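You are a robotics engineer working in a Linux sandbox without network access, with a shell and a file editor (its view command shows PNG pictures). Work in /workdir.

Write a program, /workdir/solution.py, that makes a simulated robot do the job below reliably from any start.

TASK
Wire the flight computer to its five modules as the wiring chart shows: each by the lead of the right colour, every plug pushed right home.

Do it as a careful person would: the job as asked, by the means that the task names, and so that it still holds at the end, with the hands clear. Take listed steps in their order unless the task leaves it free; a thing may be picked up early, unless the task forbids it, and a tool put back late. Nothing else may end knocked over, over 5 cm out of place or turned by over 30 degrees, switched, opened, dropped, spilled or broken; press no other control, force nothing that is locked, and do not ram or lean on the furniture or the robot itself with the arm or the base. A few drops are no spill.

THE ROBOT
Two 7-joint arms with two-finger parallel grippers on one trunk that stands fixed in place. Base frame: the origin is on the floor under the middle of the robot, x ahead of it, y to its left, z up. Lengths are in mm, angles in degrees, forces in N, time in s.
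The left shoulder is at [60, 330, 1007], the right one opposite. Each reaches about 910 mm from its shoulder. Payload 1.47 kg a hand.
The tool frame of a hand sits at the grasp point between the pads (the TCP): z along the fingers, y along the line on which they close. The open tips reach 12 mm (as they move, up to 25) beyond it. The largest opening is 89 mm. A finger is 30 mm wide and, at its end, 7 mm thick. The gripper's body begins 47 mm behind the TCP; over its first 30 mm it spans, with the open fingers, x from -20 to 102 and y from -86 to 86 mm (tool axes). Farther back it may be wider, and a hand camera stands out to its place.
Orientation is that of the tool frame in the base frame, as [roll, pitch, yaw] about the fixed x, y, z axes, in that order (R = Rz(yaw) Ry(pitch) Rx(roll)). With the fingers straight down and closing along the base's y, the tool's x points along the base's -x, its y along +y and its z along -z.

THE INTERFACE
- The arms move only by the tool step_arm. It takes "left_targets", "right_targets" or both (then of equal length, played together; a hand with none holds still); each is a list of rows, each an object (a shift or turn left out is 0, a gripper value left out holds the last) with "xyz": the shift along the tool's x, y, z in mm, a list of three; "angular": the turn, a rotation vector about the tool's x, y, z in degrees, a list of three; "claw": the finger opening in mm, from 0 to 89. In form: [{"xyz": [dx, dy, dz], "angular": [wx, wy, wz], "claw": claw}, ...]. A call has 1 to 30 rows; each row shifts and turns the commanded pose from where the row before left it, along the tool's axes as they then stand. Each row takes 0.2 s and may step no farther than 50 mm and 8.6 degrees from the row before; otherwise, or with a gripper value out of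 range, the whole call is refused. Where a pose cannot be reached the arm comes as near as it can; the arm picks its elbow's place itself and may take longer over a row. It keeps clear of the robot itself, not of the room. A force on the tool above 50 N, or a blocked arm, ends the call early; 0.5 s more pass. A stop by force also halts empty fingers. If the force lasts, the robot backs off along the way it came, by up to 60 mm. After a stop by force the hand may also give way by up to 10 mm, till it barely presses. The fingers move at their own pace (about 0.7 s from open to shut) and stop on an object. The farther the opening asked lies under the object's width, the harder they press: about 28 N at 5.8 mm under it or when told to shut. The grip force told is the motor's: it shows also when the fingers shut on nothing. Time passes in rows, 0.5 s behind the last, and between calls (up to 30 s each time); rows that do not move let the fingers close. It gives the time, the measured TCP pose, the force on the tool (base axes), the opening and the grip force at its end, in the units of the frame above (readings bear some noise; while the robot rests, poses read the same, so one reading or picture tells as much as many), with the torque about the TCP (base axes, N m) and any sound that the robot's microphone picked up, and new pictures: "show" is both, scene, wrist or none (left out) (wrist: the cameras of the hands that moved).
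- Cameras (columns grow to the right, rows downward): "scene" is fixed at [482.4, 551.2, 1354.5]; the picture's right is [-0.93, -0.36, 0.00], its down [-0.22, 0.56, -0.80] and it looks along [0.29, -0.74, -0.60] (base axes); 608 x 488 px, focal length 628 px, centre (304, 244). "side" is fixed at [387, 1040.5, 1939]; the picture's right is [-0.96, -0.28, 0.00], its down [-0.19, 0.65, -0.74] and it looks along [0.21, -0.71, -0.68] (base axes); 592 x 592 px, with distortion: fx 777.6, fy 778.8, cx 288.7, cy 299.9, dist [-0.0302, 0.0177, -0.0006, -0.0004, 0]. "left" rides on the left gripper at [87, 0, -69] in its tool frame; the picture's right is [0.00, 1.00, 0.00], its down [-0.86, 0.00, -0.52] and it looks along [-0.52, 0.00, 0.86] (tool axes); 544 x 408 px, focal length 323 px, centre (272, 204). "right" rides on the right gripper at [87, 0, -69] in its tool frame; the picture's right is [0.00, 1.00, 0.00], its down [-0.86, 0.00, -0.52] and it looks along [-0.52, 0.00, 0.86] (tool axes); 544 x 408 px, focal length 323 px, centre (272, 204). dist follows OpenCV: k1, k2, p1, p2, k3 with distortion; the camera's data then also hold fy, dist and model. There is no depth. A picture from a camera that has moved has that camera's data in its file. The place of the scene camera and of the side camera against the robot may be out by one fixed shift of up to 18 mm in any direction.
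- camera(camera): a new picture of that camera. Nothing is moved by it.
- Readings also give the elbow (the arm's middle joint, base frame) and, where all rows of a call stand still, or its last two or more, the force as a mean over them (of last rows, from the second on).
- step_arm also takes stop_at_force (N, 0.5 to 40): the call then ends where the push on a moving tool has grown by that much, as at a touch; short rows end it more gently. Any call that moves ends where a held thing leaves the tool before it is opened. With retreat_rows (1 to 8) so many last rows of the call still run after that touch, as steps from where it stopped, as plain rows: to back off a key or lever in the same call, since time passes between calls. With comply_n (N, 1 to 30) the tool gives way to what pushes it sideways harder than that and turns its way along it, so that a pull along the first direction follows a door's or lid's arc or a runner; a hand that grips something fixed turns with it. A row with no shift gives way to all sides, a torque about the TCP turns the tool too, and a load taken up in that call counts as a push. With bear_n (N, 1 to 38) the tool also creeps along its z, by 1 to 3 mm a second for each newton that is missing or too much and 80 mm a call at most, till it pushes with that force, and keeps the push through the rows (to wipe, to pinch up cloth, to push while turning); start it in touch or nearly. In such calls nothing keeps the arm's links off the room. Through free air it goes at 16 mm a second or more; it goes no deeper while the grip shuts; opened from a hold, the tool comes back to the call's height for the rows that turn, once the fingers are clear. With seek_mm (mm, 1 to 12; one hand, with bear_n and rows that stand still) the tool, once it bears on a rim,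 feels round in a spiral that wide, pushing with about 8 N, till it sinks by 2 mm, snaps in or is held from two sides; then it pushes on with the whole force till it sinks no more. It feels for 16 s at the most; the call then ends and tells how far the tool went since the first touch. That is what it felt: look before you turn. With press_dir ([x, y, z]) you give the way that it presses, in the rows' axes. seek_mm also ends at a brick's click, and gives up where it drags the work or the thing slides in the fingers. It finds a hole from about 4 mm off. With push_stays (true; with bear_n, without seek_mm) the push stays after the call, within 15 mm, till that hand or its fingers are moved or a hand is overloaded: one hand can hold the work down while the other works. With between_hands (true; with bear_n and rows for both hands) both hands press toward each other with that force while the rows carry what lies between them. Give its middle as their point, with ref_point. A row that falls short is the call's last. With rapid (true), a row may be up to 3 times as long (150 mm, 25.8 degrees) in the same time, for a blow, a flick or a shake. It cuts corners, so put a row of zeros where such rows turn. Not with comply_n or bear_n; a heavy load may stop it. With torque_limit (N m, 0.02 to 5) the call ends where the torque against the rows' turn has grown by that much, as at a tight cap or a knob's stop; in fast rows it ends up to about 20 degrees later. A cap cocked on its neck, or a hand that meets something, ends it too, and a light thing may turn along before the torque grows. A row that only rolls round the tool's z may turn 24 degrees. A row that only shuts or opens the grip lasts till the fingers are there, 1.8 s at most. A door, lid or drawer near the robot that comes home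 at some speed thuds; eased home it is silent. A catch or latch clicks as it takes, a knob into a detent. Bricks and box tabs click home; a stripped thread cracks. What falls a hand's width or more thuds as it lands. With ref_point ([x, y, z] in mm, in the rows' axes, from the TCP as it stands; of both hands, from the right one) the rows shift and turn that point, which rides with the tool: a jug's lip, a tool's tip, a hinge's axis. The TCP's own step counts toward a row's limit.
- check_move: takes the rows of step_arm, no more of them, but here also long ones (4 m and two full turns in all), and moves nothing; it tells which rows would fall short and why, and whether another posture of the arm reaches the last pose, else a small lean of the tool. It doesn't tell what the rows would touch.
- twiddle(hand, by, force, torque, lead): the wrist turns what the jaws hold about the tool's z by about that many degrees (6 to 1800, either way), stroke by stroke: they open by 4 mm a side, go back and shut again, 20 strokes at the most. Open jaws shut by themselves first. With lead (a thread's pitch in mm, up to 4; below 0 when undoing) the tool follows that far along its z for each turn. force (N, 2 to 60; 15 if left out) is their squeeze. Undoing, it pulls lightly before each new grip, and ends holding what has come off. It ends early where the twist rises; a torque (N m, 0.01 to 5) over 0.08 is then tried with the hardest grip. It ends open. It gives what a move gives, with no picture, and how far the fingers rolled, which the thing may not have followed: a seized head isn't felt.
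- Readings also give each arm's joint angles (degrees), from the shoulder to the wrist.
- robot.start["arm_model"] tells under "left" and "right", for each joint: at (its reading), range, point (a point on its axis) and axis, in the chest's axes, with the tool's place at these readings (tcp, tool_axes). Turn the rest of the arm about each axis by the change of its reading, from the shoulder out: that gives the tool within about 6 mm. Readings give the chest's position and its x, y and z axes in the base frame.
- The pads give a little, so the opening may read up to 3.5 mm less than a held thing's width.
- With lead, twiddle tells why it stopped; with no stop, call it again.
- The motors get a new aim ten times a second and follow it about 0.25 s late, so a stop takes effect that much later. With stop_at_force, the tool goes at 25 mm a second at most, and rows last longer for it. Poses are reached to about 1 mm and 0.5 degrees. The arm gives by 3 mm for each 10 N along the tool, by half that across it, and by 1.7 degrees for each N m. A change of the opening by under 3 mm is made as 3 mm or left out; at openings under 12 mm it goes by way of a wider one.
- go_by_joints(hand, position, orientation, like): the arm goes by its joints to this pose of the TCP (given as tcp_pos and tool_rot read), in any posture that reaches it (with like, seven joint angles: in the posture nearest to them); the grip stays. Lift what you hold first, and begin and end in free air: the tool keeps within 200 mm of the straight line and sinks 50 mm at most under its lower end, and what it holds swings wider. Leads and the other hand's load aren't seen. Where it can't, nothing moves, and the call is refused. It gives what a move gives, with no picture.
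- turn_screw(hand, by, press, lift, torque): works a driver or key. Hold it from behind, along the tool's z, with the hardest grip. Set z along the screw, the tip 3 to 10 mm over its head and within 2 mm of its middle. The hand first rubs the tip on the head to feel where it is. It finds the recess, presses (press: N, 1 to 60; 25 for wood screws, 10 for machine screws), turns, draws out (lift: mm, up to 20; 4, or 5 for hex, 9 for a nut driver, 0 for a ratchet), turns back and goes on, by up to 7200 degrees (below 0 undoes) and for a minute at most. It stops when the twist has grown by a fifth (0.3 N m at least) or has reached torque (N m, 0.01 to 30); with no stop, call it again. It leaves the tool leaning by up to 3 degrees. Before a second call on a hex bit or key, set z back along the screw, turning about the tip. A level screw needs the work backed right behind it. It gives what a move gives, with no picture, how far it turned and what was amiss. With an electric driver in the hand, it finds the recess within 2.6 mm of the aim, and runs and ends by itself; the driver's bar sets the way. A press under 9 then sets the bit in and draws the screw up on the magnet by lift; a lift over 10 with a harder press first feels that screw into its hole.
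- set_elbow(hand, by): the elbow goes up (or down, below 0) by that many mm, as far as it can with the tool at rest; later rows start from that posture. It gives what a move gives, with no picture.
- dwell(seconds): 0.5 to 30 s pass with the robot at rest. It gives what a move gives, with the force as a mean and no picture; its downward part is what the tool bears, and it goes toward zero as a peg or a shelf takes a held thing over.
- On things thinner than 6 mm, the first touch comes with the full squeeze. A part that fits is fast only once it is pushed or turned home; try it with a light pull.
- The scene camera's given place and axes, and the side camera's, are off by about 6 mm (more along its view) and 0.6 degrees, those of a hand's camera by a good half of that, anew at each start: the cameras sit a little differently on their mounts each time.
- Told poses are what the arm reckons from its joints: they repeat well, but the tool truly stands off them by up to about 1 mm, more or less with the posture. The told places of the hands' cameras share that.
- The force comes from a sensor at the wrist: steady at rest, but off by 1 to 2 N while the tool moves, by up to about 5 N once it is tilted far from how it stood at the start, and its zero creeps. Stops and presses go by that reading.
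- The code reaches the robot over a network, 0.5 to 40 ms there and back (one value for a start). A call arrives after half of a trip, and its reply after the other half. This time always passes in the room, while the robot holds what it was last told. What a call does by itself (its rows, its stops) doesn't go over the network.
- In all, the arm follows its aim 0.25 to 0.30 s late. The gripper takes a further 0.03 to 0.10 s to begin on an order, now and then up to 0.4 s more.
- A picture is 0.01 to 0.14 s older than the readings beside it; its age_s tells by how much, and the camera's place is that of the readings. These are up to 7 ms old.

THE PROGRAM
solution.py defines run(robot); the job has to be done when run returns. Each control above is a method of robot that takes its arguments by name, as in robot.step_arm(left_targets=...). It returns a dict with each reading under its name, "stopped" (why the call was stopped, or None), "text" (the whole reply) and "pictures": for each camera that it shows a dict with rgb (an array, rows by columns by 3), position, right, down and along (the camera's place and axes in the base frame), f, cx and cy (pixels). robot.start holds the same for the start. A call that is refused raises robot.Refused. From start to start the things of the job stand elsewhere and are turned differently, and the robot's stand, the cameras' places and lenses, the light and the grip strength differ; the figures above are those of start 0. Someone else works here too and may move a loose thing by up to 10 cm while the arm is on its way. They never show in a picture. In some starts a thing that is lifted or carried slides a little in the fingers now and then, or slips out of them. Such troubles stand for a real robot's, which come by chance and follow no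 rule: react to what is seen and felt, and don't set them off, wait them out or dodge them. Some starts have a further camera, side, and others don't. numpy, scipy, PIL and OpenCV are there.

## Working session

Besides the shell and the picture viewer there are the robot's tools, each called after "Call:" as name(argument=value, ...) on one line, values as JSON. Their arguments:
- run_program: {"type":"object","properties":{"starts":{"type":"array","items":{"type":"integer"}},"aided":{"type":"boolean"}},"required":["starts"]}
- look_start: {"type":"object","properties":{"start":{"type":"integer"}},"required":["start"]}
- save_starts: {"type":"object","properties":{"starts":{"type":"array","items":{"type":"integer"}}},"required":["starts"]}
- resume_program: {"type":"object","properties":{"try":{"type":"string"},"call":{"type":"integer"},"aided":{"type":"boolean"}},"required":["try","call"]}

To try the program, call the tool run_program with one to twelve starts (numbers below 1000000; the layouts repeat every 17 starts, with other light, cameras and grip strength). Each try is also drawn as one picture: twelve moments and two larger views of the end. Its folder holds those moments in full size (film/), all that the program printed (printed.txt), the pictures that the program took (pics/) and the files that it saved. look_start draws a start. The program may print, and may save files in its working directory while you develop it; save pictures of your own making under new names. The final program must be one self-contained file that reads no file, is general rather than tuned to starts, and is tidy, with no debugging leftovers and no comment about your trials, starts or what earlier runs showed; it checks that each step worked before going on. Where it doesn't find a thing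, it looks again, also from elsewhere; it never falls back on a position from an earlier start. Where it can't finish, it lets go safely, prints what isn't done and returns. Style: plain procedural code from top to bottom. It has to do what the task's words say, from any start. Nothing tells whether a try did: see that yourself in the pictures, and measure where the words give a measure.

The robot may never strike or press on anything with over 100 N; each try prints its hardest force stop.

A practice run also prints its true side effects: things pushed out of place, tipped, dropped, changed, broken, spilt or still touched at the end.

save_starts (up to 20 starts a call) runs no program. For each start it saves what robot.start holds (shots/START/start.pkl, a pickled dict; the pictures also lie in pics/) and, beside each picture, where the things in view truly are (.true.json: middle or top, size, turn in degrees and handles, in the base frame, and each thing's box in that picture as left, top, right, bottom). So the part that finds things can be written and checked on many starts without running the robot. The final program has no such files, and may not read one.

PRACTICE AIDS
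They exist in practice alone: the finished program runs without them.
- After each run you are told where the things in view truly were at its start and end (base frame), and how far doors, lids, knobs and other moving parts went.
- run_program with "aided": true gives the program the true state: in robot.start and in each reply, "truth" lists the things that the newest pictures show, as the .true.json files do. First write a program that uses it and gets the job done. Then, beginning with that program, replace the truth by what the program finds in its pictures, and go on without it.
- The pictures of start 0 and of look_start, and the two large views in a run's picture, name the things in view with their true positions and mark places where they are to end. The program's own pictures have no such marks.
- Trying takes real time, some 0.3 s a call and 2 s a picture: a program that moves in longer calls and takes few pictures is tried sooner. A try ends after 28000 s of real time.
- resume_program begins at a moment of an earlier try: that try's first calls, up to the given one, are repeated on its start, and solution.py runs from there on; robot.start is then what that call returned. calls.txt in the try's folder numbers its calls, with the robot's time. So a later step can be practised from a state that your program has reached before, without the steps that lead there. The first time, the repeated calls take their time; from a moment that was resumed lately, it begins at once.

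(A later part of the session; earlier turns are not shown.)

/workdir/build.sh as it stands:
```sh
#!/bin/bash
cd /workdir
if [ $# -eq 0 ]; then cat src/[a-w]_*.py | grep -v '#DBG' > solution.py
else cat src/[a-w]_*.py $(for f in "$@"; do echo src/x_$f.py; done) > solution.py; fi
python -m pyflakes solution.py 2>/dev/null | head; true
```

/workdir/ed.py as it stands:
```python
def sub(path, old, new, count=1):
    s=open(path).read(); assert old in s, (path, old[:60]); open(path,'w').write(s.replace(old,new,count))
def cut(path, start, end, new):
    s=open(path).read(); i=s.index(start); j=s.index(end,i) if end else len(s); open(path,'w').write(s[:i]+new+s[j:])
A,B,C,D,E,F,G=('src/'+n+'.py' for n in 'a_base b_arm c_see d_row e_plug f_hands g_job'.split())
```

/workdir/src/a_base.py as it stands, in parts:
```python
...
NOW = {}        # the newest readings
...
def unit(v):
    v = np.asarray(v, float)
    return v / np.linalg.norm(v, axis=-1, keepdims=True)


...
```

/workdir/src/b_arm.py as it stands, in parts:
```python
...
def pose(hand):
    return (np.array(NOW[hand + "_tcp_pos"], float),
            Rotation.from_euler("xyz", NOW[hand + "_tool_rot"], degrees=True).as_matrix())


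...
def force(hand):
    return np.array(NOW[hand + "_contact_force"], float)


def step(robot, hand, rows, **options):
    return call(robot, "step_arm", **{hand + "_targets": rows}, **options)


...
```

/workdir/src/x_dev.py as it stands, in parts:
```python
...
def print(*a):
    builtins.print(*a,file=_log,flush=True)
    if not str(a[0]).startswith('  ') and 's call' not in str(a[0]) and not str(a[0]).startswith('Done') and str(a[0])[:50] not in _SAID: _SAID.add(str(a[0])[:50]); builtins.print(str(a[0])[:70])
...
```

```bash
cd /workdir; cat src/f_hands.py
```

```text
# ---------------------------------------------------------------- gripping

# A grip is three numbers: how far the fingers' middle lies behind the middle of the plug's body,
# how far the hand leans towards the cord, and how far the TCP stays short of the plug's axis.
# A plug is plugged in with the "rear" grip, across its thin side. It is held out to be taken
# that way with the "front" grip, across its wide side; across its thin side that is the "edge" grip.
# Any other grip only serves to "carry" it. One that has "failed" is given up and the lead laid down
# for a new one; where the plug is "lost" in the fingers, the lead is just put away.
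GRIPS = {"front": (-19.5, 8.0, 14.0), "rear": (15.5, 21.0, 14.0)}
PICKS = [("front", -19.5, 0), ("front", -18.5, -12), ("front", -19.5, 12),
         ("carry", 0, 0), ("carry", -12, 0), ("carry", 12, 0), ("carry", 3, -15), ("carry", -3, 15),
         ("carry", 6, -30), ("carry", -6, 30)]


def grip_pose(plug, grip):
    """The tool pose for a grip that comes in along the x axis of the plug's pose."""
    (middle, axes), (behind, lean, depth) = plug, grip
    R = frame(axes[:, 2], axes @ turn(Y, lean) @ X)
    return middle + behind * axes[:, 2] - depth * R[:, 2], R


def gripped_plug(tool, grip):
    """The pose of the plug that a tool holds with this grip, or with each of several."""
    behind, lean, depth = np.moveaxis(np.array(grip, float)[..., None], -2, 0)
    axes = tool[1] @ turn(Y, lean[..., 0]) @ frame(Z, X)
    return tool[0] + depth * tool[1][:, 2] - behind * axes[..., 2], axes


def backed_off(tool, distance):
    return tool[0] - distance * tool[1][:, 2], tool[1]


def finger_points(tool, sides, backs, length=15):
    """Points across both fingers, so far from the middle line and so far back from their ends."""
    local = [[(x, side * y, FINGER_END - back) for x in np.linspace(-length, length, 13)
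              for y in sides for side in (-1, 1)] for back in backs]
    return tool[0] + np.array(local) @ tool[1].T


def headroom(tool, gap):
    """How far the hand, opened to this gap, stays above the bench and what is fixed on it."""
    rim = HAND_BALLS[:, None, :3] + HAND_BALLS[:, None, 3:] * np.vstack([np.eye(3), -np.eye(3)])
    points = np.vstack([*finger_points(tool, (4, gap / 2 + 7), (0, 15)), *(tool[0] + rim @ tool[1].T)])
    return (points[:, 2] - ground(points)).min()


def rise(robot, hand, height=170):
    """Lift the hand straight up until it is above the cords."""
    if pose(hand)[0][2] < BENCH["top"] + height - 10:
        slide(robot, hand, np.array([*pose(hand)[0][:2], BENCH["top"] + height]))


def park(robot, hand):
    """Take the hand out of the other's way."""
    place = np.array([420, SIDE[hand] * 380, BENCH_HEIGHT + 310])
    if np.linalg.norm(pose(hand)[0] - place) > 20:
        travel(robot, hand, place, UPRIGHT, like=PARKED, stray=80)


def let_go(robot, hand):
    """Open the fingers and draw them back."""
    HELD.pop(hand, None)
    set_claw(robot, hand, max(opening(hand), 24 + opening(hand) / 3))
    slide(robot, hand, *backed_off(pose(hand), 70))


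def shut_on(robot, hand, use, grip):
    """Shut the fingers, and note what they hold."""
    set_claw(robot, hand, 0)
    if opening(hand) < (2 if use == "carry" else 7):
        raise Trouble(f"the {hand} hand missed the lead")
    HELD[hand] = {"use": use, "grip": grip, "hangs": (HANG, np.eye(3)), "felt": False}


def check_holds(lead):
    """Tell from the fingers' opening whether each hand still holds its plug, and holds it squarely."""
    for hand, hold in list(HELD.items()):
        if opening(hand) < 2:
            print(f"The {lead['colour']} lead has slipped out of the {hand} hand.")
            del HELD[hand]
        elif hold["use"] in GRIPS and not -1.2 < opening(hand) - lead["body"][hold["use"] == "front"] < 1.0:
            print(f'   !! askew {hand} {hold["use"]} {opening(hand)}')  #DBG
            hold["use"] = "carry"


def holds(hand):
    return HELD[hand]["use"] if hand in HELD else None


def confirm_hold(lead, hand):
    """Go no further unless this hand still holds its plug as it did."""
    use = holds(hand)
    check_holds(lead)
    if holds(hand) != use:
        raise Trouble(f"the plug has shifted in the {hand} hand")


def held_out(hand, place, yaw, slope):
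    """The pose of a plug that this hand holds at a place, its cord rising towards the other hand's side."""
    return np.asarray(place, float), turn(Z, -SIDE[hand] * yaw) @ turn(Y, -slope) @ frame(-Z, X)


def best_for_both(hand, options):
    """Of options (cost, this hand's pose, the other hand's pose), the best one's poses and postures."""
    costs, mine, others = zip(*options)
    (q, effort), (other_q, other_effort) = postures(hand, mine, PARKED), postures(OTHER[hand], others, PARKED)
    costs = costs + effort + other_effort + 3 * np.maximum(-arm_gap(hand, q, other_q), 0)
    best = costs.argmin()
    if not np.isfinite(costs[best]):
        raise Trouble("there is no place that both hands reach")
    print(f'   both #{best} cost {costs[best]:.0f} {hand} {mine[best][0]} {q[best].round()} other {others[best][0]} {other_q[best].round()}')  #DBG
    return mine[best], q[best], others[best], other_q[best]


# ---------------------------------------------------------------- picking a lead up

def ways_to_pick(lead, plugs, cords, views):
    """Grips that suit the lead's plugs, or pieces of its cord: cost, use, grip, pose, and the width to be held."""
    for rank, (middle, axes) in enumerate(sorted(plugs, key=lambda plug: -SIDE[lead["helper"]] * plug[0][1])):
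        straight_on = plan_grid(np.arange(48.0, 61, 3), np.arange(-9.0, 10), 0) @ frame(axes[:, 2], Z).T
        straight_on += (*middle[:2], BENCH["table"] + 2)
        kinked = 1 - clutter(views, straight_on, (lead["colour"],)).any(1).mean()       # the straight end is to hang
        print(f'   kinked {kinked:.1f}')  #DBG
        for (use, behind, lean), swing in itertools.product(PICKS, (0, -8, 8, *range(30, 331, 30))):
            plug = middle, frame(-Z + 0.05 * X, axes[:, 2]) @ turn(Z, swing)
            roll = np.degrees(np.arccos(min(abs(axes[:, 0] @ plug[1][:, 0]), 1)))
            askew = min(roll, 90 - roll) if lead["kind"] == "round" or use == "carry" else roll
            cost = 0.6 * askew + (40 + 20 * rank + abs(behind) if use == "carry" else -45 * kinked)
            yield cost, use, (behind, lean), plug, lead["body"][1]
    for cord, lean in itertools.product(cords, (0, -10, -20)):
        yield 45, "carry", (0, lean), cord, CORD


def choose_pick(lead, plugs, cords, views):
    """The best way to take the lead: hand, use, grip, the pose of what is gripped, its width, the arm's posture."""
    options = {hand: [] for hand in HANDS}
    for cost, use, (behind, lean), plug, width in ways_to_pick(lead, plugs, cords, views):
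        tool = grip_pose(plug, (behind, lean, 14))
        depths = (depth for depth in np.arange(14, 30 if width == CORD else 23.6, 0.5)
                  if headroom(backed_off(tool, depth - 14), width + 14) > 1.2)
        depth = next(depths, None) if tool[1][2, 2] < -0.25 else None
        if depth is not None:
            tool = backed_off(tool, depth - 14)
            fingers = finger_points(tool, width / 2 + np.arange(4, 17, 2), (2, 5, 8, 12, 16, 20), 18)
            blocked = clutter(views + lead["overview"], fingers).mean(1)
            again = sum(np.exp(-(np.linalg.norm(tool[0] - place) / 25) ** 2) for place in lead["tried"])
            cost += (80 * np.tanh(40 * blocked[:3].max()) + 300 * blocked.max() + 15 * (1 + tool[1][2, 2])
                     + 5 * np.clip(depth - 20.5, 0, 4) + 0.4 * abs(lean) + 70 * again)
            for hand in HANDS if use == "carry" else [lead["helper"]]:
                choice = hand, use, (behind, lean, depth), plug, width
                options[hand].append((cost + 25 * (hand != lead["helper"]), tool, choice))
    best, best_cost = None, np.inf
    for hand in HANDS:
        cheapest = sorted(options[hand], key=lambda option: option[0])[:100]
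        qs, efforts = postures(hand, [tool for _, tool, _ in cheapest], PARKED) if cheapest else ([], [])
        for (cost, tool, choice), q, effort in zip(cheapest, qs, efforts):
            if cost + 0.3 * effort < best_cost and inverse(hand, *backed_off(tool, 60), q, 14)[1][0]:
                best, best_cost = (*choice, q), cost + 0.3 * effort
    if best is None:
        raise Trouble("the lead cannot be reached")
    print(f'   choice {best[0]} {best[1]} {np.array(best[2])} at {best[3][0]} width {best[4]} cost {best_cost:.0f} way {best[3][1][:, 0].round(2).tolist()} q {best[5].round()}')  #DBG
    return best


def look_again(robot, hand, lead, views, plug):
    """One more picture from just before the plug; its pose, if it is still where it was."""
    views = views + [snapshot(robot, hand)] * 2
    scores = [colour_score(view, lead["colour"]) for view in views]
    middle, axes, _ = refine_plug(views, scores, lead, *plug, (1, 3, 15), 0.9)
    print(f'   relook {middle - plug[0]} tail {axes[:, 2].round(2).tolist()} share {shown_share(views[-1:], scores[-1:], lead, middle, axes):.2f}', truth_error(lead, middle, axes))  #DBG
    if shown_share(views[-1:], scores[-1:], lead, middle, axes) < 0.4:
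        raise Trouble("the plug is no longer where it was")
    return middle, frame(plug[1][:, 0], axes[:, 2])


def pick_up(robot, lead, plugs, cords, views):
    """Take the lead off the bench, by a plug if that can be done."""
    hand, use, grip, plug, width, q = choose_pick(lead, plugs, cords, views)
    tool = grip_pose(plug, grip)
    lead["tried"].append(tool[0])
    park(robot, OTHER[hand])
    set_claw(robot, hand, width + 14)
    hover, R = backed_off(tool, 22)
    # Coming in from behind pushes aside the leads that are plugged in and arch over the bench.
    beyond = hover + bool(BENCH["spans"]) * np.interp(hover[0] - BENCH["row_x"], (25, 30, 90, 160), (0, 70, 70, 0)) * X
    travel(robot, hand, *leaning(hand, beyond + 130 * Z, R, q))
    slide(robot, hand, *leaning(hand, beyond, R, q)[:2])
    slide(robot, hand, hover, R, pace=12)
    tool = grip_pose(plug if width == CORD else look_again(robot, hand, lead, views, plug), grip)
    short = next(d for d in np.arange(-1.5, 200, 0.25) if headroom(backed_off(tool, d), opening(hand)) > 1.2)
    tool = backed_off(tool, short)
    if short > 4 or not (advance(robot, hand, tool) or is_at(hand, tool, 3.5, 3)):
        print(f'   short {short} off {pose(hand)[0] - tool[0]} F {force(hand)}')  #DBG
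        raise Trouble("there is no room for the fingers")
    if width == CORD:
        step(robot, hand, [{"xyz": [0, 0, 0.8]}] * 4, stop_at_force=3)
    shut_on(robot, hand, use, (*grip[:2], grip[2] + short))
    print(f'   shut {opening(hand)} F {force(hand)}')  #DBG
    slide(robot, hand, *leaning(hand, pose(hand)[0] + 130 * Z, tool[1], q)[:2])
    in_hand(robot, hand, lead)  #DBG
    lead["tried"].clear()
    if use == "front" and abs(opening(hand) - lead["body"][0]) < min(1, lead["body"][1] - lead["body"][0]):
        lead["on_edge"] += 1
        if lead["on_edge"] > 1:     # the cord keeps turning it back, so laying it down once more would not help
            HELD[hand].update(use="edge", hangs=(HANG, turn(Z, 90)))


def lift_lead(robot, hand, tool, q):
    """Draw the lead up off the bench, and take the hand to a pose high above it without setting it swinging."""
    for share in (0.8, 0.6, 0.4, 0.2, 0):
        above = tool[0] + share * np.minimum(pose(hand)[0] - tool[0], (50, np.inf, 0)) * (1, 1, 0.1)
        posture, reached = inverse(hand, above, tool[1], q, 20)
        if reached[0] and posture[0, 3] > 45:
            break
    travel(robot, hand, above, tool[1], like=posture[0])
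    slide(robot, hand, *tool, pace=10)


def free_places(hand, lead):
    """Where this hand may put its end of the lead down so that the cord trails behind it: cost, place and axes."""
    (middle, held), (right_end, left_end) = gripped_plug(pose(hand), HELD[hand]["grip"]), BENCH["row_y"]
    heading = frame(held[:, 2], Z)[:, 0]
    patch = np.concatenate([plan_grid(np.arange(-50, 31, 3), np.arange(-42, 43, 3), z) for z in (3, 10, 30, 55, 80)])
    weights = np.exp(-((patch[..., 0] + 12) / 35) ** 2 - (patch[..., 1] / 28) ** 2 - patch[..., 2] / 70)
    for x, y, yaw in itertools.product((90, 115, 140, 165), range(-400, 300, 20), range(-90, 91, 30)):
        if right_end < y < left_end - 20 and min(SIDE[hand] * y, SIDE[lead["helper"]] * y) > -110:
            place, axes = held_out(hand, (BENCH["row_x"] + x, y, BENCH["table"]), yaw, 0)
            crowd = np.average(clutter(lead["overview"], place + patch @ frame(axes[:, 2], Z).T), weights=weights)
            arches = sum(np.exp(-((y - np.mean(ys)) / 90) ** 2 - (x / 150) ** 4) for ys in BENCH["spans"])
            _, aside, drawn = (middle + 120 * heading - place) @ axes
            trailing = abs(aside) / 3 + abs(drawn - 170) / 5 - 60 * heading @ axes[:, 2]
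            yield 1000 * crowd + 40 * arches + trailing, place, axes


def plan_laying(hand, lead):
    """The pose and the posture in which to let the lead go, and the place where its end comes to lie."""
    helper, options = lead["helper"], []
    on_edge = opening(hand) > 7 and abs(opening(hand) - lead["body"][1]) > 1.2      # then it is rolled over
    grip = (60, *HELD[hand]["grip"][1:]) if opening(hand) < 7 else HELD[hand]["grip"]
    for (cost, place, axes), swing in itertools.product(free_places(hand, lead), (55, -55) if on_edge else (0,)):
        low = outwards(hand, grip_pose((place + (24 + 5 * on_edge) * Z, axes @ turn(Z, swing)), grip), 8)
        pick = outwards(helper, grip_pose((place + (20, -20 * SIDE[helper], 6), axes), (-19.5, 0, 20)), 8)
        options.append((cost, low, pick, place))
    costs, lows, picks, places = zip(*options)
    qs, efforts = postures(hand, lows, PARKED)
    costs = costs + 0.3 * (efforts + postures(helper, picks, PARKED)[1])
    best = costs.argmin()
    print(f'   lay {hand} from {pose(hand)[0]} {pose(hand)[1][:, 0]} to {lows[best][0]} {lows[best][1][:, 0]} cost {costs[best]:.0f} finite {np.isfinite(costs).sum()} q {qs[best].round()}')  #DBG
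    if not np.isfinite(costs[best]):
        HELD[hand]["use"] = "lost"
        raise Trouble("there is no place to lay the lead down")
    return lows[best], qs[best], places[best]


def lay_down(robot, hand, lead):
    """Put the held end of the lead on a free place of the bench where the helping hand can pick it up well."""
    low, q, place = plan_laying(hand, lead)
    park(robot, OTHER[hand])
    if pose(hand)[0][2] > BENCH["top"] + 300:       # the end that hangs is to land behind the sockets
        slide(robot, hand, pose(hand)[0] + (70, 0, -130), pace=12)
    travel(robot, hand, *leaning(hand, low[0] + 90 * Z, low[1], q), stray=30)
    advance(robot, hand, low)
    if holds(hand) == "failed":       # the other end may serve better
        lead["tried"].append(place)
    let_go(robot, hand)
    rise(robot, hand)
< truncated lines 269-293 >
...+ 1000 * awkwardness(way))
                options.append((cost, tool, grip_pose((hanging, frame(way, Z)), GRIPS["rear"])))
    return best_for_both(hand, options)


def still_picture(robot, hand, lead):
    """A picture taken once the hanging plug has stopped swinging."""
    view = snapshot(robot, hand)
    for _ in range(25):
        call(robot, "dwell", seconds=1.0)
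        before, view = view, snapshot(robot, hand)
        moved = np.abs(colour_score(view, lead["colour"]) - colour_score(before, lead["colour"])) > 1.3
        print(f'   moved {moved.sum()}')  #DBG
        if moved.sum() < 40:
            break
    return view


def inspect_hanging(robot, lead):
    """Hold the lead up and look at its free plug: the pictures, the plug's pose, the planned grip and its posture."""
    helper, hand = lead["helper"], OTHER[lead["helper"]]
    hold, hold_q, take, q = plan_hang(lead)
    near, axes = gripped_plug(take, GRIPS["rear"])
    if not is_at(helper, hold, 5, 5):
        park(robot, hand)
        lift_lead(robot, helper, hold, hold_q)
    set_claw(robot, hand, 70)
    views, yaw = [], np.degrees(np.arctan2(axes[1, 0], axes[0, 0]))
    for side in (SIDE[hand], -SIDE[hand]):
        travel(robot, hand, *viewpoint(near + axes @ (-155, side * 75, 185), 35, yaw - side * 12), like=q)
        views.append(snapshot(robot, hand) if views else still_picture(robot, hand, lead))
    confirm_hold(lead, helper)
    plug = hanging_plug(views, lead, near, axes @ turn(Z, 90))
    if plug is None:        # a bent cord hangs shorter, so hold it lower for the next look
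        offset, turned = HELD[helper]["hangs"]
        HELD[helper]["hangs"] = np.minimum(offset + 45 * Z, (np.inf, np.inf, -225)), turned
        raise Trouble("no plug is seen hanging")
    middle, seen = plug
    return views, (middle, frame(axes[:, 1], seen[:, 2]) if HELD[helper]["felt"] else seen), take, q


def note_hang(hand, middle, axes):
    """Keep where and how the free plug hangs from the one that this hand holds."""
    held, held_axes = gripped_plug(pose(hand), HELD[hand]["grip"])
    heading = frame(held_axes[:, 2], Z)
    HELD[hand]["hangs"] = heading.T @ (middle - held), heading.T @ axes


def take_hanging(robot, lead):
    """Lift the lead with the helping hand, and take the plug that hangs from it with the other."""
    helper, hand = lead["helper"], OTHER[lead["helper"]]
    for last in (False, False, True):
        views, (middle, seen), take, q = inspect_hanging(robot, lead)
        near, axes = gripped_plug(take, GRIPS["rear"])
        way = max(ways_in(lead, seen), key=lambda way: way @ axes[:, 0])
        twist = np.degrees(np.arctan2(way @ axes[:, 1], way @ axes[:, 0]))
        print(f'   hangs {middle} off {middle - near} tail {seen[:, 2].round(2).tolist()} twist {twist:.0f} awk {awkwardness(way):.2f}', truth_error(lead, middle, seen))  #DBG
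        if last or (abs(twist) < 47 and awkwardness(way) < 0.03 and np.linalg.norm(middle - near) < 70):
            break
        note_hang(helper, middle, seen)
    if abs(twist) > 60:
        raise Trouble("the hanging plug faces away")
    way = turn(seen[:, 2], -np.clip(twist, -10, 10)) @ way      # the fingers turn the plug the rest of the way
    behind, lean, depth = GRIPS["rear"]
    tilt = -np.degrees(np.arcsin(way[2]))
    grips = [(behind - 4, np.clip(np.clip(lean + tilt, 8, 25) - tilt, 15, 31) + more, depth) for more in (0, 7, 14)]
    poses = [backed_off(grip_pose((middle, frame(way, seen[:, 2])), grip), 50) for grip in grips]
    qs, efforts = postures(hand, poses, q)
    best = (efforts + (0, 40, 80)).argmin()
    grip, q = grips[best], qs[best]
    set_claw(robot, hand, lead["body"][1] + 18)
    travel(robot, hand, *poses[best], like=q)
    middle, seen = look_again(robot, hand, lead, views, (middle, seen))
    if not advance(robot, hand, grip_pose((middle, frame(way, seen[:, 2])), grip)):
        raise Trouble("the hand did not get to the hanging plug")
    shut_on(robot, hand, "rear", grip)
    print(f'   shut {opening(hand)} F {force(hand)} lean {grip[1]:.0f}')  #DBG
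    in_hand(robot, hand, lead)  #DBG
    if opening(hand) > lead["body"][0] + 1:     # the fingers tell better than the pictures which way it faces
        cornerwise = abs(opening(hand) - lead["body"][1]) > 1.2
        note_hang(helper, middle, frame(way, seen[:, 2]) @ turn(Z, 45 * cornerwise))
        HELD[helper]["felt"] = True
        del HELD[hand]
        raise Trouble("the hanging plug was not taken across its thin side")
    travel(robot, hand, pose(hand)[0] + 10 * Z, take[1], like=q, stray=15)


def hang_again(robot, lead):
    """Bring the plug that is held badly back under the helping hand, and let it hang again."""
    helper, hand = lead["helper"], OTHER[lead["helper"]]
    hold, _, take, _ = plan_hang(lead)
    if not is_at(helper, hold, 5, 5):
        slide_hands(robot, {name: (pose(name)[0] + 100 * Z, pose(name)[1]) for name in HANDS})
        slide_hands(robot, {hand: (take[0] + 60 * Z, take[1]), helper: hold}, pace=15)
    let_go(robot, hand)


def taking_grip(lead, giver):
    """The grip with which the other hand takes the held plug so that their fingers pass, and what it is good for."""
    use, theirs = "rear" if giver == lead["helper"] else "front", HELD[giver]["grip"][0]
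    behind, lean, depth = GRIPS[use]
    aim = max(behind, theirs + 35) if use == "rear" else min(behind, theirs - 35)
    return use if abs(aim - behind) < 6.5 else "carry", (aim, lean, depth)


def plan_pass(lead, giver, before_row):
    """Where a plug is held out, and where the other hand makes ready to take it: their poses and postures.

    Behind the row it shows well against the bench. Before the row, a cord that is
    plugged in at its other end bends away from the hand that comes from the side.
    """
    helper, taker, options = lead["helper"], OTHER[giver], []
    grips = {giver: HELD[giver]["grip"], taker: taking_grip(lead, giver)[1]}
    stands = ((-60, 85), (-60, 95), (-35, 95), (-10, 100)) if before_row else ((70, 75), (45, 75), (70, 55), (45, 55))
    for (rank, (x, yaw)), (y, z), slope in itertools.product(enumerate(stands), ((220, 180), (245, 165)), (15, 30)):
        place = (lead["done"] + lead["sockets"])[0]["at"] + (x, SIDE[helper] * y, z)
        middle, axes = held_out(helper, place, yaw + 10 * (lead["snags"] % 3), slope)
        tools = {hand: grip_pose((middle, axes @ turn(Z, SIDE[helper] * 90 * (hand != helper))), grips[hand])
                 for hand in HANDS}
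        options.append((2 * slope + 8 * rank + y / 4, tools[giver], backed_off(tools[taker], 45)))
    return best_for_both(giver, options)


def grip_seen(view, lead, hand):
    """The grip that a picture from the side shows this hand to have; a plug can slide or swing between the pads."""
    tool, grip = pose(hand), np.array(HELD[hand]["grip"])
    score, hidden = colour_score(view, lead["colour"]), np.zeros(view["rgb"].shape[:2], np.uint8)
    for corners in finger_boxes(tool, opening(hand), np.sign((sight_line(view, 0j)[0] - tool[0]) @ tool[1][:, 1])):
        paint(hidden, view, corners, 1)
    paint(hidden, view, box_corners(tool[0] - 105 * tool[1][:, 2], (50, 96, 108), tool[1]), 2)     # its white shell
    score[(hidden > 0) & (score < 0.5) | (hidden > 1) & (lead["colour"] == "white")] = 0
    roll = turn(Z, 90 * (opening(hand) < np.mean(lead["body"][:2])))

    def fit(grips, blur=0.9):
        middles, axes = gripped_plug(tool, grips)
        area = outline_score([view], [blurred(view, score, tool[0], blur)], lead, middles, axes @ roll, 2.2 * blur)
        beyond_pads = np.maximum(np.abs(grips - (0, 0, 12)) - (26, 180, 15), 0).sum(1)
        return area - np.abs(grips - grip) @ (1, 0.6, 1) - 50 * beyond_pads

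    tries = grip + list(itertools.product(range(-28, 29, 4), range(-75, 76, 15), range(-16, 17, 4)))
    seen, area = search(fit, tries[fit(tries, 1.6).argmax()], (2, 6, 2), 8, 100)
    print(f'   slid {seen - grip} area {area:.0f}', truth_error(lead, *gripped_plug(tool, seen)))  #DBG
    return np.where((np.abs(seen - grip) > (3.5, 8, 3.5)) & (area > 60), seen, grip)


def inspect_held(robot, lead, giver):
    """Show the held plug to the other hand's camera, and note how it lies in the fingers."""
    taker, from_above = OTHER[giver], giver != lead["helper"]
    show, show_q, ready, _ = plan_pass(lead, giver, from_above and bool(lead["done"]))
    if not is_at(giver, show, 5, 3):
        rise(robot, giver)
        travel(robot, giver, *show, like=show_q, stray=30)
    slanting = viewpoint(show[0] + (-150, SIDE[taker] * 70, 158), 30, SIDE[giver] * 15)
    set_claw(robot, taker, lead["body"][1] + 18)
    travel(robot, taker, *(backed_off(ready, 25) if from_above else slanting))
    confirm_hold(lead, giver)
    in_hand(robot, giver, lead, taker)  #DBG
    behind, lean, depth = grip_seen(snapshot(robot, taker), lead, giver)
    clear = np.clip(lean, 10, 45) if from_above else np.clip(lean, -60, 12)     # of the other hand's fingers
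    if abs(lean - clear) > 20 or opening(giver) < 5:
        HELD[giver]["use"] = "lost"
        raise Trouble(f"the plug cannot be taken from the {giver} hand")
    HELD[giver]["grip"] = behind, clear, depth


def pass_plug(robot, giver, lead):
    """Let the other hand take the held plug by its free end, from a quarter turn further round."""
    inspect_held(robot, lead, giver)
    taker, (use, grip) = OTHER[giver], taking_grip(lead, giver)
    give, give_q, ready, ready_q = plan_pass(lead, giver, bool(lead["done"]))
    for hand, tool, q in ((taker, ready, ready_q), (giver, give, give_q)):
        if not is_at(hand, tool, 1, 1):
            travel(robot, hand, *tool, like=q, stray=20)
    confirm_hold(lead, giver)
    call(robot, "camera", camera="scene")  #DBG
    take, free = backed_off(ready, -45), force(taker)
    arrived = advance(robot, taker, take)
    print(f'   arrived {arrived} dF {force(taker) - free} grip {grip[0]:.1f}')  #DBG
    if arrived:
        shut_on(robot, taker, use, grip)
    print(f'   taken {opening(taker)} {opening(giver)} dF {force(taker) - free}')  #DBG
    call(robot, "camera", camera="scene")  #DBG
    if not arrived or (force(taker) - free) @ take[1][:, 0] > 4:
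        HELD.pop(taker, None)
        lead["snags"] += 1
        raise Trouble(f"the cord is in the way of the {taker} hand")
    let_go(robot, giver)
    in_hand(robot, taker, lead)  #DBG
    park(robot, giver)
    check_holds(lead)
    if holds(taker) not in GRIPS:
        raise Trouble(f"the {taker} hand does not hold the plug well")


# ---------------------------------------------------------------- plugging

def grip_at(socket, hand, height, grip):
    """The tool pose that holds a plug so high above its seat; the hand cannot be turned quite level there."""
    axes = BENCH["axes"] @ turn(Y, max(18 - grip[1], 0))
    return grip_pose((socket.get(hand, socket["at"]) + (height - 10) * Z + 23.5 * axes[:, 2], axes), grip)


def push_home(robot, hand, R):
    """Feel the plug into the socket under it and push; whether it was heard to snap in."""
    down, start, accidents = (R.T @ -Z).tolist(), pose(hand)[0], len(POPS)
    t0 = NOW['time']  #DBG
    heard = step(robot, hand, [{}] * 3, bear_n=27, seek_mm=4, press_dir=down)["text"]
    print(f"   seek {hand} snap {'snap' in heard} {NOW['time'] - t0:.1f}s went {pose(hand)[0] - start} turned {angle_between(pose(hand)[1], R):.1f} open {opening(hand)} F {force(hand)}", [l[-22:] for l in heard.split('\n') if 'went' in l])  #DBG
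    if "snap" not in heard:     # a short tip can be in the socket without that being felt
        step(robot, hand, [{"xyz": (R.T @ ((start - pose(hand)[0]) * (1, 1, 0)) / 4).tolist()}] * 3)
        heard = step(robot, hand, [{}] * 10, bear_n=27, comply_n=4, press_dir=down)["text"]
        print(f"   !! push snap {'snap' in heard} went {pose(hand)[0] - start} F {force(hand)}")  #DBG
    del POPS[accidents:]
    return "snap" in heard


def plug_in(robot, lead, socket):
    """Bring the held plug over the socket and plug it in."""
    hand, helper = OTHER[lead["helper"]], lead["helper"]
    (start, R), ahead = grip_at(socket, hand, lead["tip"] + 9, HELD[hand]["grip"]), BENCH["axes"][:, 0]
    spanned = any(min(ys) < socket["at"][1] < max(ys) for ys in BENCH["spans"])
    side = -40 * ahead if spanned else 20 * ahead
    waiting = plan_pass(lead, helper, False)[0] if helper in HELD else None
    for height, lift in ((110, 110), (20, 0)):
        slide_hands(robot, {hand: (start + side + height * Z, R)}
                    | ({helper: (waiting[0] + lift * Z, waiting[1])} if waiting else {}))
    slide(robot, hand, start + 7 * Z, R)
    advance(robot, hand, (start, R))
    confirm_hold(lead, hand)
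    in_hand(robot, hand, lead)  #DBG
    if not push_home(robot, hand, R):
        HELD[hand]["use"] = "carry"
        slide(robot, hand, np.array([*pose(hand)[0][:2], start[2] + 40]), pace=8)
        raise Trouble("the plug did not snap in")
    lead["done"].append(socket)
    let_go(robot, hand)
    snapshot(robot, hand)  #DBG
    rise(robot, hand)


def put_away(robot, hand):
    """Lower what the hand holds over the bench behind the sockets, and let it go."""
    rise(robot, hand)
    tool = np.array([BENCH["row_x"] + 80, *pose(hand)[0][1:]]), pose(hand)[1]
    advance(robot, hand, tool)
    advance(robot, hand, (pose(hand)[0] - max(headroom(pose(hand), 30) - 50, 0) * Z, tool[1]))
    let_go(robot, hand)
    rise(robot, hand)
    park(robot, hand)


def grip_seated(robot, lead, socket):
    """Give the plug in this socket the rear grip; from then on it does not count as plugged in."""
    hand = OTHER[lead["helper"]]
    tool = grip_at(socket, hand, 0, GRIPS["rear"])
    park(robot, lead["helper"])
    set_claw(robot, hand, lead["body"][0] + 14)
    travel(robot, hand, backed_off(tool, 70)[0] + 130 * Z, tool[1], like=postures(hand, [tool])[0][0])
    slide(robot, hand, *backed_off(tool, 70))
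    if not advance(robot, hand, tool):
        raise Trouble("the hand did not get to the plug in its socket")
    lead["done"] = [other for other in lead["done"] if other is not socket]
    shut_on(robot, hand, "rear", GRIPS["rear"])
    return hand


def unplug(robot, lead):
    """Take hold of the lead again by the plug that is in a socket, and draw that out."""
    hand, accidents = grip_seated(robot, lead, lead["done"][0]), len(POPS)
    slide(robot, hand, pose(hand)[0] + 25 * Z, pace=4)
    del POPS[accidents:]
    rise(robot, hand)


def press_home(robot, lead, socket):
    """Feel whether a plug is still in its socket, and push it home once more."""
    hand = grip_seated(robot, lead, socket)
    confirm_hold(lead, hand)
    z0 = pose(hand)[0]  #DBG
    step(robot, hand, [{}] * 8, bear_n=27, comply_n=4, press_dir=(pose(hand)[1].T @ -Z).tolist())
    print(f"   !! pressed {lead['colour']} went {pose(hand)[0] - z0} snap {'snap' in NOW['text']}")  #DBG
    lead["done"].append(socket)
    let_go(robot, hand)
    rise(robot, hand)
```

```bash
cd /workdir; cat src/a_base.py src/b_arm.py; cat src/x_e7.py
```

```text
"""Wire the flight computer to its five modules as the chart on the wall shows.

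The hand cameras find the ten sockets and read the chart. Then, for each lead, a helping
hand picks one plug up and lifts it until the other hangs free. The other hand takes that
plug and pushes it into the module, is handed the first, and pushes it into the computer.

Lengths are in mm, angles in degrees. A pose is a point and a 3 x 3 matrix whose
columns are the axes. A plug's pose is the middle of its body, with z towards the cord.
"""
import itertools

import cv2
import numpy as np
from scipy import ndimage
from scipy.spatial.transform import Rotation

X, Y, Z = np.eye(3)
HANDS = ("left", "right")
OTHER = {"left": "right", "right": "left"}
SIDE = {"left": 1, "right": -1}
UPRIGHT = np.diag([1.0, -1.0, -1.0])    # fingers down, camera on the far side
CAMERA = np.array([86.8, 0.0, -69.2])   # the hand camera in the tool frame
CAMERA_TILT = 31.1
FINGER_END = 24.5                       # how far the shut fingers reach beyond the TCP
BENCH_HEIGHT = 740.0                    # where the search for the bench top begins
MODULE_HEIGHT = 29.0
BENCH_DEPTH = 335.0                     # from the row of sockets to the wall
HANG = np.array([63.0, 0.0, -315.0])    # where a lead's free plug hangs, roughly, from the one that is held
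CORD = 3.4                              # the thickness of a cord
SHIFTS = (0, 45, -45)                   # by how much the viewpoints are moved for a second and a third look
PARKED = np.array([0.0, 0, 0, 110, 0, 70, 0])       # an arm's joints, roughly, while it waits

# The kinds of plug: the body's measures (thin, wide, long) and the length of the metal tip.
KINDS = {"round": {"body": (12, 12, 27), "tip": 14}, "square": {"body": (13, 15.5, 27), "tip": 13},
         "flat": {"body": (10, 17, 27), "tip": 9}}
MOUTHS = {(4.4, 4.4): "round", (6.4, 6.4): "round", (13, 9): "square", (13, 5.6): "flat"}

NOW = {}        # the newest readings
ARMS = {}       # the arms' geometry
BENCH = {}      # what has been measured of the bench
POPS = []       # the times at which a plug was heard to come out by accident
BLOCKS = []     # the times at which an arm was blocked
HELD = {}       # for each hand that holds a lead: what its grip is good for, the grip, and how the lead hangs


# ---------------------------------------------------------------- geometry

def unit(v):
    v = np.asarray(v, float)
    return v / np.linalg.norm(v, axis=-1, keepdims=True)


def turn(axis, degrees):
    return Rotation.from_rotvec(np.multiply.outer(degrees, unit(axis)), degrees=True).as_matrix()


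def angle_between(R0, R1):
    return np.degrees(Rotation.from_matrix(R0.T @ R1).magnitude())


def frame(x, z):
    """Axes with this z, and with x as near to the given one as can be."""
    z = unit(z)
    y = unit(np.cross(z, x))
    return np.column_stack([np.cross(y, z), y, z])


def search(score, start, spread, rounds, count):
    """The parameters with the best score, by drawing ever closer round the best draws."""
    random = np.random.default_rng(0)
    middle, mix = np.array(start, float), np.diag(np.asarray(spread, float))
    best, best_score = middle, -np.inf
    for _ in range(rounds):
        draws = middle + random.standard_normal((count, len(middle))) @ mix.T
        draws[0], draws[1] = middle, best
        scores = score(draws)
        order = np.argsort(-scores)[:max(count // 8, 12)]
        best, best_score, middle = draws[order[0]], scores[order[0]], draws[order].mean(0)
        mix = np.linalg.cholesky(0.8 * np.cov(draws[order].T) + 0.25 * mix @ mix.T)
    return best, best_score


# ---------------------------------------------------------------- the arms

# Balls that cover a hand from its knuckles to its flange: x, y, z in the tool frame, radius.
HAND_BALLS = np.array([
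    [0, -30, -35, 18], [0, 30, -35, 18], [0, -45, -75, 28], [0, 45, -75, 28],
    [0, -35, -110, 32], [0, 35, -110, 32], [0, 0, -160, 42], [-42, -15, -108, 24],
    [-42, 15, -108, 24], [103, 0, -84, 24], [65, 0, -125, 14]], float)
SEEDS = np.array([[0, 25, 0, 100, q5, q6, q7] for q5, q6 in ((0, 60), (0, -60), (-100, 70), (100, 70))
                  for q7 in (-120, 0, 120)], float)


def load_arms(start):
    """Keep both arms' geometry in the base frame."""
    chest = np.array(start["chest position"], float)
    for hand in HANDS:
        model = start["arm_model"][hand]
        u, _, vt = np.linalg.svd(np.array(model["tool_axes"], float).T)
        ARMS[hand] = {"at": np.array(model["at"], float), "range": np.array(model["range"], float),
                      "axis": unit(model["axis"]), "point": np.array(model["point"], float) + chest,
                      "tcp": np.array(model["tcp"], float) + chest, "axes": u @ vt}


def forward(hand, q):
    """Tool poses, joint points and joint axes for rows of joint angles."""
    arm, q = ARMS[hand], np.atleast_2d(q)
    R, shift = np.tile(np.eye(3), (len(q), 1, 1)), np.zeros((len(q), 3))
    points, axes = np.empty((2, len(q), 7, 3))
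    for j, (point, axis) in enumerate(zip(arm["point"], arm["axis"])):
        points[:, j], axes[:, j] = R @ point + shift, R @ axis
        K, a = np.cross(np.eye(3), axis), np.radians(q[:, j] - arm["at"][j])[:, None, None]
        R = R @ (np.eye(3) + np.sin(a) * K + (1 - np.cos(a)) * (K @ K))
        shift = points[:, j] - R @ point
    return R @ arm["tcp"] + shift, R @ arm["axes"], points, axes


def inverse(hand, p, R, q, steps=36, stiffness=1.0):
    """Joint angles near the rows of q that reach the pose, and which of them do."""
    low, high = ARMS[hand]["range"].T
    q = rest = np.array(np.atleast_2d(q), float)
    for step in range(steps):
        tcp, axes, points, joint_axes = forward(hand, q)
        twist = Rotation.from_matrix(R @ axes.transpose(0, 2, 1)).as_rotvec()
        error = np.hstack([(p - tcp) / 250, twist * stiffness])
        Jt = np.concatenate([np.cross(joint_axes, tcp[:, None] - points) / 250, joint_axes * stiffness], 2)
        J, settling = Jt.transpose(0, 2, 1), step >= steps - 8
        Ji = Jt @ np.linalg.inv(J @ Jt + (1e-4 if settling else 1e-2) * np.eye(6))
        change = (Ji @ error[..., None])[..., 0]
        if not settling:
            pull = np.radians(0.2 * (rest - q) + np.maximum(low + 35 - q, 0) - np.maximum(q - high + 35, 0))
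            change += pull - (Ji @ J @ pull[..., None])[..., 0]
        change /= np.maximum(1, 2 * np.abs(change).max(1))[:, None]
        q = np.clip(q + np.degrees(change), low + 2, high - 2)
    return q, np.linalg.norm(error, axis=1) < 0.004


def balls(hand, q):
    """Middles and radii of balls that cover the hand, the wrist and the forearm."""
    tcp, R, points, _ = forward(hand, q)
    on_hand = tcp[:, None] + HAND_BALLS[:, :3] @ R.transpose(0, 2, 1)
    elbow, wrist, flange = points[:, 3], points[:, 5], tcp - 225 * R[:, :, 2]
    on_arm = np.stack([flange, wrist, (elbow + 2 * wrist) / 3, (2 * elbow + wrist) / 3, elbow], 1)
    return np.concatenate([on_hand, on_arm], 1), np.r_[HAND_BALLS[:, 3], 50, 58, 55, 60, 65]


def room_gap(hand, q):
    """The least distance from the arm to the bench, the modules and the room round them."""
    middles, radii = balls(hand, q)
    if "top" not in BENCH:
        return np.full(len(middles), 100.0)
    x, y, z = middles.transpose(2, 0, 1)
    beside_row = np.maximum(np.abs(x - BENCH["row_x"] + 15) - 45, 0)
    beside_bench = np.maximum(BENCH["row_y"][1] + 70 - y, 0)
    gaps = [z - BENCH["table"], np.hypot(beside_row, np.maximum(z - BENCH["top"], 0)), BENCH["wall"] - x,
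            y - BENCH["row_y"][0] + 250, np.hypot(beside_bench, np.maximum(z - BENCH["table"] - 70, 0))]
    return (np.min(gaps, 0) - radii).min(1)


def arm_gap(hand, q, other_q):
    """The least distance between this arm at each row of q and the other arm."""
    (mine, radii), (others, _) = balls(hand, q), balls(OTHER[hand], other_q)
    return (np.linalg.norm(mine[:, :, None] - others[:, None], axis=3) - radii[:, None] - radii).min((1, 2))


def postures(hand, poses, since=None, bend=42):
    """For each pose the easiest joint angles and what they cost; the cost is infinite out of reach."""
    since = joints(hand) if since is None else since
    seeds = np.vstack([SEEDS, since])
    p, R = (np.repeat(np.array(part, float), len(seeds), 0) for part in zip(*poses))
    q, reached = inverse(hand, p, R, np.tile(seeds, (len(poses), 1)))
    low, high = ARMS[hand]["range"].T
    gap = room_gap(hand, q)
    cost = (np.maximum(35 - np.minimum(q - low, high - q), 0).sum(1) + 0.15 * np.abs(q[:, 2])
            + np.maximum(30 - np.abs(q[:, 5]), 0) + np.maximum(55 - q[:, 3], 0) + np.maximum(15 - gap, 0)
            + np.maximum(np.abs(q[:, 2:5]) - (45, 145, 110), 0).sum(1) + 0.08 * np.abs(q - since).sum(1))
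    cost = np.where(reached & (gap > 2) & (q[:, 3] > bend), cost, np.inf).reshape(len(poses), -1)
    best = np.arange(len(poses)), cost.argmin(1)
    return q.reshape(len(poses), -1, 7)[best], cost[best]


# ---------------------------------------------------------------- moving

class Trouble(Exception):
    """A step did not work out."""


def call(robot, control, **arguments):
    """Use one of the robot's controls, keep its readings, and note any accident."""
    reply = getattr(robot, control)(**arguments)
    NOW.update({key: value for key, value in reply.items() if key != "pictures"})
    if "pop" in reply["text"]:
        POPS.append(NOW["time"])
    if "blocked" in str(reply["stopped"]):
        BLOCKS.append(NOW["time"])
    return reply


def pose(hand):
    return (np.array(NOW[hand + "_tcp_pos"], float),
            Rotation.from_euler("xyz", NOW[hand + "_tool_rot"], degrees=True).as_matrix())


def joints(hand):
    return np.array(NOW[hand + "_joint angles"], float)


def opening(hand):
    return NOW[hand + "_opening"]


def force(hand):
    return np.array(NOW[hand + "_contact_force"], float)


def step(robot, hand, rows, **options):
    return call(robot, "step_arm", **{hand + "_targets": rows}, **options)


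def set_claw(robot, hand, width):
    step(robot, hand, [{"claw": float(width)}])


def slide_hands(robot, goals, pace=25, **options):
    """Move one tool or both along straight lines to these poses, by at most pace mm a row."""
    moves = {hand: (pose(hand)[1], p - pose(hand)[0], Rotation.from_matrix(pose(hand)[1].T @ R).as_rotvec(True))
             for hand, (p, R) in goals.items()}
    count = max(max(np.linalg.norm(shift) / pace, np.linalg.norm(twist) / 6) for _, shift, twist in moves.values())
    count = int(np.clip(np.ceil(count), 1, 30))
    for hand, (R, shift, twist) in moves.items():
        axes = R @ Rotation.from_rotvec(np.outer(np.arange(count) / count, twist), degrees=True).as_matrix()
        options[hand + "_targets"] = [{"xyz": row.tolist(), "angular": (twist / count).tolist()}
                                      for row in shift / count @ axes]
    if call(robot, "step_arm", **options)["stopped"]:
        raise Trouble(f"a move was stopped: {NOW['stopped']}")


def slide(robot, hand, p, R=None, pace=25, **options):
    slide_hands(robot, {hand: (p, pose(hand)[1] if R is None else R)}, pace, **options)


def is_at(hand, tool, distance, angle):
    return np.linalg.norm(pose(hand)[0] - tool[0]) < distance and angle_between(pose(hand)[1], tool[1]) < angle


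def advance(robot, hand, tool):
    """Move the last stretch to a pose and meet it closely; False where something is in the way."""
    free = force(hand)
    try:
        for _ in range(3):
            slide(robot, hand, *tool, stop_at_force=8)
            if is_at(hand, tool, 0.7, 0.6) or np.linalg.norm(force(hand) - free) > 4:
                break
    except Trouble:
        return False
    return is_at(hand, tool, 2.5, 2.5)


def outwards(hand, tool, lean):
    """The pose with its fingers pointing so many degrees further away from the shoulder."""
    return tool[0], turn(np.cross(tool[0] - ARMS[hand]["point"][0], Z), lean) @ tool[1]


def leaning(hand, p, R, like):
    """The pose at p with the fingers pointing as much further outwards as it takes to reach it, and its posture."""
    for lean in range(0, 50, 7):
        q, reached = inverse(hand, *outwards(hand, (p, R), lean), like, 20)
        if reached[0] and q[0, 3] > 48:
            return *outwards(hand, (p, R), lean), q[0]
    raise Trouble(f"the {hand} hand cannot reach {np.round(p)}")


def route(hand, goal, stray):
    """Joint angles to pass through so that the TCP keeps near a straight line or an arch over it."""
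    start = joints(hand)
    p0, p1 = forward(hand, [start, goal])[0]
    floor = min(10, *room_gap(hand, [start, goal])) - 1
    best, best_cost = None, np.inf
    for rise, legs in itertools.product((0, 50, 110), (1, 2, 3, 5)):
        share = np.linspace(0, 1, legs + 1)[:, None]
        line = p0 + share * (p1 - p0) + np.sin(np.pi * share) * rise * Z
        way = start + share * (goal - start)
        if legs > 1:
            way[1:-1] = inverse(hand, line[1:-1], forward(hand, way[1:-1])[1], way[1:-1], 8, 0.3)[0]
        path, wanted = (np.concatenate(np.linspace(v[:-1], v[1:], 8, axis=1)) for v in (way, line))
        strayed = np.linalg.norm(forward(hand, path)[0] - wanted, axis=1).max()
        cost = (legs + rise / 40 + max(strayed - stray, 0) / 4 + max(floor - room_gap(hand, path).min(), 0) * 5
                + max(10 - arm_gap(hand, path, joints(OTHER[hand])).min(), 0) / 10
                + max(np.abs(np.diff(way, axis=0)).max() - 140, 0) / 10)
        if cost < best_cost:
            best, best_cost = way, cost
        if best_cost < 2:
            break
    return np.concatenate([np.linspace(a, b, 2 + int(np.abs(b - a).max() / 75))[1:] for a, b in zip(best, best[1:])])


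def swing_to(robot, hand, p, R, q, elbow):
    """Go by the joints to a pose near by, and see that the elbow does not stand out towards the furniture."""
    try:
        call(robot, "go_by_joints", hand=hand, position=p.tolist(), like=q.tolist(),
             orientation=Rotation.from_matrix(R).as_euler("xyz", degrees=True).tolist())
    except robot.Refused as refusal:  #DBG
        print(f'   !! refused {hand} {pose(hand)[0]} {joints(hand).round()} -> {p} {q.round()} {refusal}')  #DBG
        slide(robot, hand, p, R)  #DBG
    except robot.Refused:
        slide(robot, hand, p, R)
    stopped, sag = NOW["stopped"], elbow[2] - NOW[hand + "_elbow"][2]
    if sag > 100:
        print(f'   !! elbow {hand} {q.round()} got {joints(hand).round()}')  #DBG
        call(robot, "set_elbow", hand=hand, by=float(sag))
    if stopped:
        raise Trouble(f"a move was stopped: {stopped}")


def travel(robot, hand, p, R, like=None, stray=40):
    """Go by the joints to a pose in free air, in the posture nearest to like or else the easiest."""
    q, reached = (None, [False]) if like is None else inverse(hand, p, R, like, 14)
    if not reached[0] and hand not in HELD:
        q, cost = postures(hand, [(p, R)], bend=15)
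        reached = np.isfinite(cost)
    if not reached[0]:
        raise Trouble(f"the {hand} hand cannot reach {np.round(p)}")
    way = route(hand, q[0], stray)
    points, axes, links, _ = forward(hand, way)
    points[-1], axes[-1] = p, R
    for point, tool, angles, elbow in zip(points, axes, way, links[:, 3]):
        if angles[3] > 140 and angles[5] < -70:     # by the joints, an arm so tightly folded takes another posture
            slide(robot, hand, point, tool)
        else:
            swing_to(robot, hand, point, tool, angles, elbow)
    if not is_at(hand, (p, R), 10, 10):
        raise Trouble(f"the {hand} hand did not get to {np.round(p)}")


def viewpoint(eye, pitch, yaw=0.0):
    """The tool pose that puts the camera at eye, looking pitch degrees ahead of straight down."""
    R = turn(Z, yaw) @ turn(Y, -pitch - CAMERA_TILT) @ UPRIGHT
    return np.asarray(eye, float) - R @ CAMERA, R


def state(robot,lead,s,hand,tag):
    call(robot,'camera',camera='scene')
    T=[t for t in NOW.get('truth',[]) if t['name']==lead['colour']+' plug' and abs(t['centre'][1]-s['at'][1])<20]
    builtins.print(tag,[(np.round(t['centre'],1).tolist(),t.get('tilt')) for t in T])
def run(robot):
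    NOW.update(robot.start); load_arms(robot.start)
    leads=survey_bench(robot,0); lead=leads[0]; wire_lead(robot,lead)
    r=np.random.default_rng(int(abs(robot.start['left_tcp_pos'][0]*10)))
    for s,sign in zip(list(lead['done'])*2,(1,1,-1,-1)):
        hand=grip_seated(robot,lead,s); p,R=pose(hand); a=r.uniform(9,16)*sign; piv=s['at']+(sign*8.5,0,0); T=turn(Y,a)
        try: slide(robot,hand,piv+T@(p-piv)+r.uniform(1,4)*Z,T@R,pace=2)
        except Trouble as e: builtins.print('stop',str(e)[:60])
        heard='pop' in NOW['text']; let_go(robot,hand); rise(robot,hand); park(robot,hand); state(robot,lead,s,hand,f'levered {a:.0f} pop {heard}')
        lead['done'].append(s)
        if not attempt(robot,press_home,lead,s): break
        park(robot,hand); state(robot,lead,s,hand,'  pressed')
```

```bash
cd /workdir; cp -r src old/v10_src; python - <<'E'
from ed import *
sub(F,'''    step(robot, hand, [{}] * 8, bear_n=27, comply_n=4, press_dir=(pose(hand)[1].T @ -Z).tolist())
    print(f"   !! pressed {lead['colour']} went {pose(hand)[0] - z0} snap {'snap' in NOW['text']}")  #DBG
''','''    for slant in (0.25, 0):     # a slanting push first draws upright a plug that leans away from the hand
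        step(robot, hand, [{}] * 10, bear_n=27, comply_n=3, press_dir=(-unit(Z + slant * X) @ pose(hand)[1]).tolist())
        print(f"   !! pressed {lead['colour']} went {pose(hand)[0] - z0} F {force(hand)} snap {'snap' in NOW['text']}")  #DBG
''')
E
cat src/x_dev.py; ./build.sh dev e7; ls; ls runs 2>/dev/null | tail -5
```

```text
import pickle, builtins
_N=[0]; _snapshot=snapshot; CALLS=[0]; _call=call; TRUTH=[]
def call(robot,control,**a):
    if NOW['time']>CAP[0]: raise Cap()
    r=_call(robot,control,**a); CALLS[0]+=1
    heard=[l for l in r['text'].split('\n') if l.startswith('heard')]
    if heard and 'snap' not in heard[0]: print('   !!',CALLS[0],heard)
    if r['stopped'] and 'it sank' not in r['stopped']: print('   !! stopped',CALLS[0],control,r['stopped'][:110])
    return r
def snapshot(robot,hand):
    v=_snapshot(robot,hand); d=dict(v); d['S']={k:w for k,w in NOW.items() if k not in('text','arm_model')}; d['mounts']=dict(MOUNTS)
    d['ctx']=dict(BENCH={k:(list(w) if k=='boxes' else w) for k,w in BENCH.items() if k!='empty'},BENCH_TONE=dict(BENCH_TONE),HELD=dict(HELD)); d['call']=CALLS[0]
    pickle.dump(d,open(f'p{_N[0]:03d}_{hand}.pkl','wb')); _N[0]+=1
    TRUTH[:]=NOW.get('truth',[])
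    return v
def truth_error(lead,m,A):
    T=[t for t in TRUTH if t['name']==lead['colour']+' plug']
    if not T: return ''
    t=min(T,key=lambda t:np.linalg.norm(t['centre']-m)); tip={'red':10}.get(lead['colour'],lead['tip'])
    e=m-t['centre']-A[:,2]*(tip+13.5-(tip+38)/2)
    return f"err {e} tilt {t.get('tilt')} yaw {t.get('yaw')} z {t.get('foot_top_z')}"
_SAID=set(); _log=open('log.txt','w')
def print(*a):
    builtins.print(*a,file=_log,flush=True)
    if not str(a[0]).startswith('  ') and 's call' not in str(a[0]) and not str(a[0]).startswith('Done') and str(a[0])[:50] not in _SAID: _SAID.add(str(a[0])[:50]); builtins.print(str(a[0])[:70])
np.set_printoptions(precision=1,suppress=True,linewidth=200)

def report(robot):
    call(robot,'camera',camera='scene')
    print('  END',[(t['name'][0],t['centre'],t.get('tilt')) for t in NOW.get('truth',[]) if 'plug' in t['name']])

def in_hand(robot,hand,lead,eye=None):
    snapshot(robot,eye or hand)
    m,A=gripped_plug(pose(hand),HELD[hand]['grip'])
    T=[t for t in TRUTH if t['name']==lead['colour']+' plug']
    if not T: return
    t=min(T,key=lambda t:np.linalg.norm(t['centre']-m)); tip={'red':10}.get(lead['colour'],lead['tip'])
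    e=t['centre']+A[:,2]*(tip+13.5-(tip+38)/2)-m
    print(f"   in {hand} pic {_N[0]-1} off(way,side,tail) {A.T@e} tilt {t.get('tilt')} wanted {np.degrees(np.arccos(min(abs(A[2,2]),1))):.0f}")

class Cap(Exception): pass
CAP=[1500]; _run=run
def run(robot):
    try: _run(robot)
    except Cap: CAP[0]=1e9; print('CAP'); report(robot)
ax.py
brief.sh
build.sh
dev.py
e1.py
ed.py
first.sh
hang_cases.py
ins.py
lg.sh
old
passes.py
pics
pv.py
runs
sheet.py
shots
solution.py
src
start0
steps.sh
t1.py
t10.py
t11.py
t12.py
t13.py
t14.py
t15.py
t16.py
t17.py
t18.py
t19.py
t2.py
t20.py
t21.py
t22.py
t23.py
t24.py
t25.py
t26.py
t27.py
t28.py
t29.py
t3.py
t30.py
t31.py
t32.py
t33.py
t34.py
t35.py
t36.py
t37.py
t38.py
t39.py
t4.py
t40.py
t41.py
t42.py
t43.py
t44.py
t45.py
t46.py
t47.py
t48.py
t49.py
t5.py
t50.py
t51.py
t52.py
t53.py
t54.py
t55.py
t56.py
t57.py
t58.py
t6.py
t60.py
t7.py
t8.py
t9.py
tr.py
v
vis.py
zv.py
042_start1019
042_start1033
043_start1004
043_start1007
043_start1019
```

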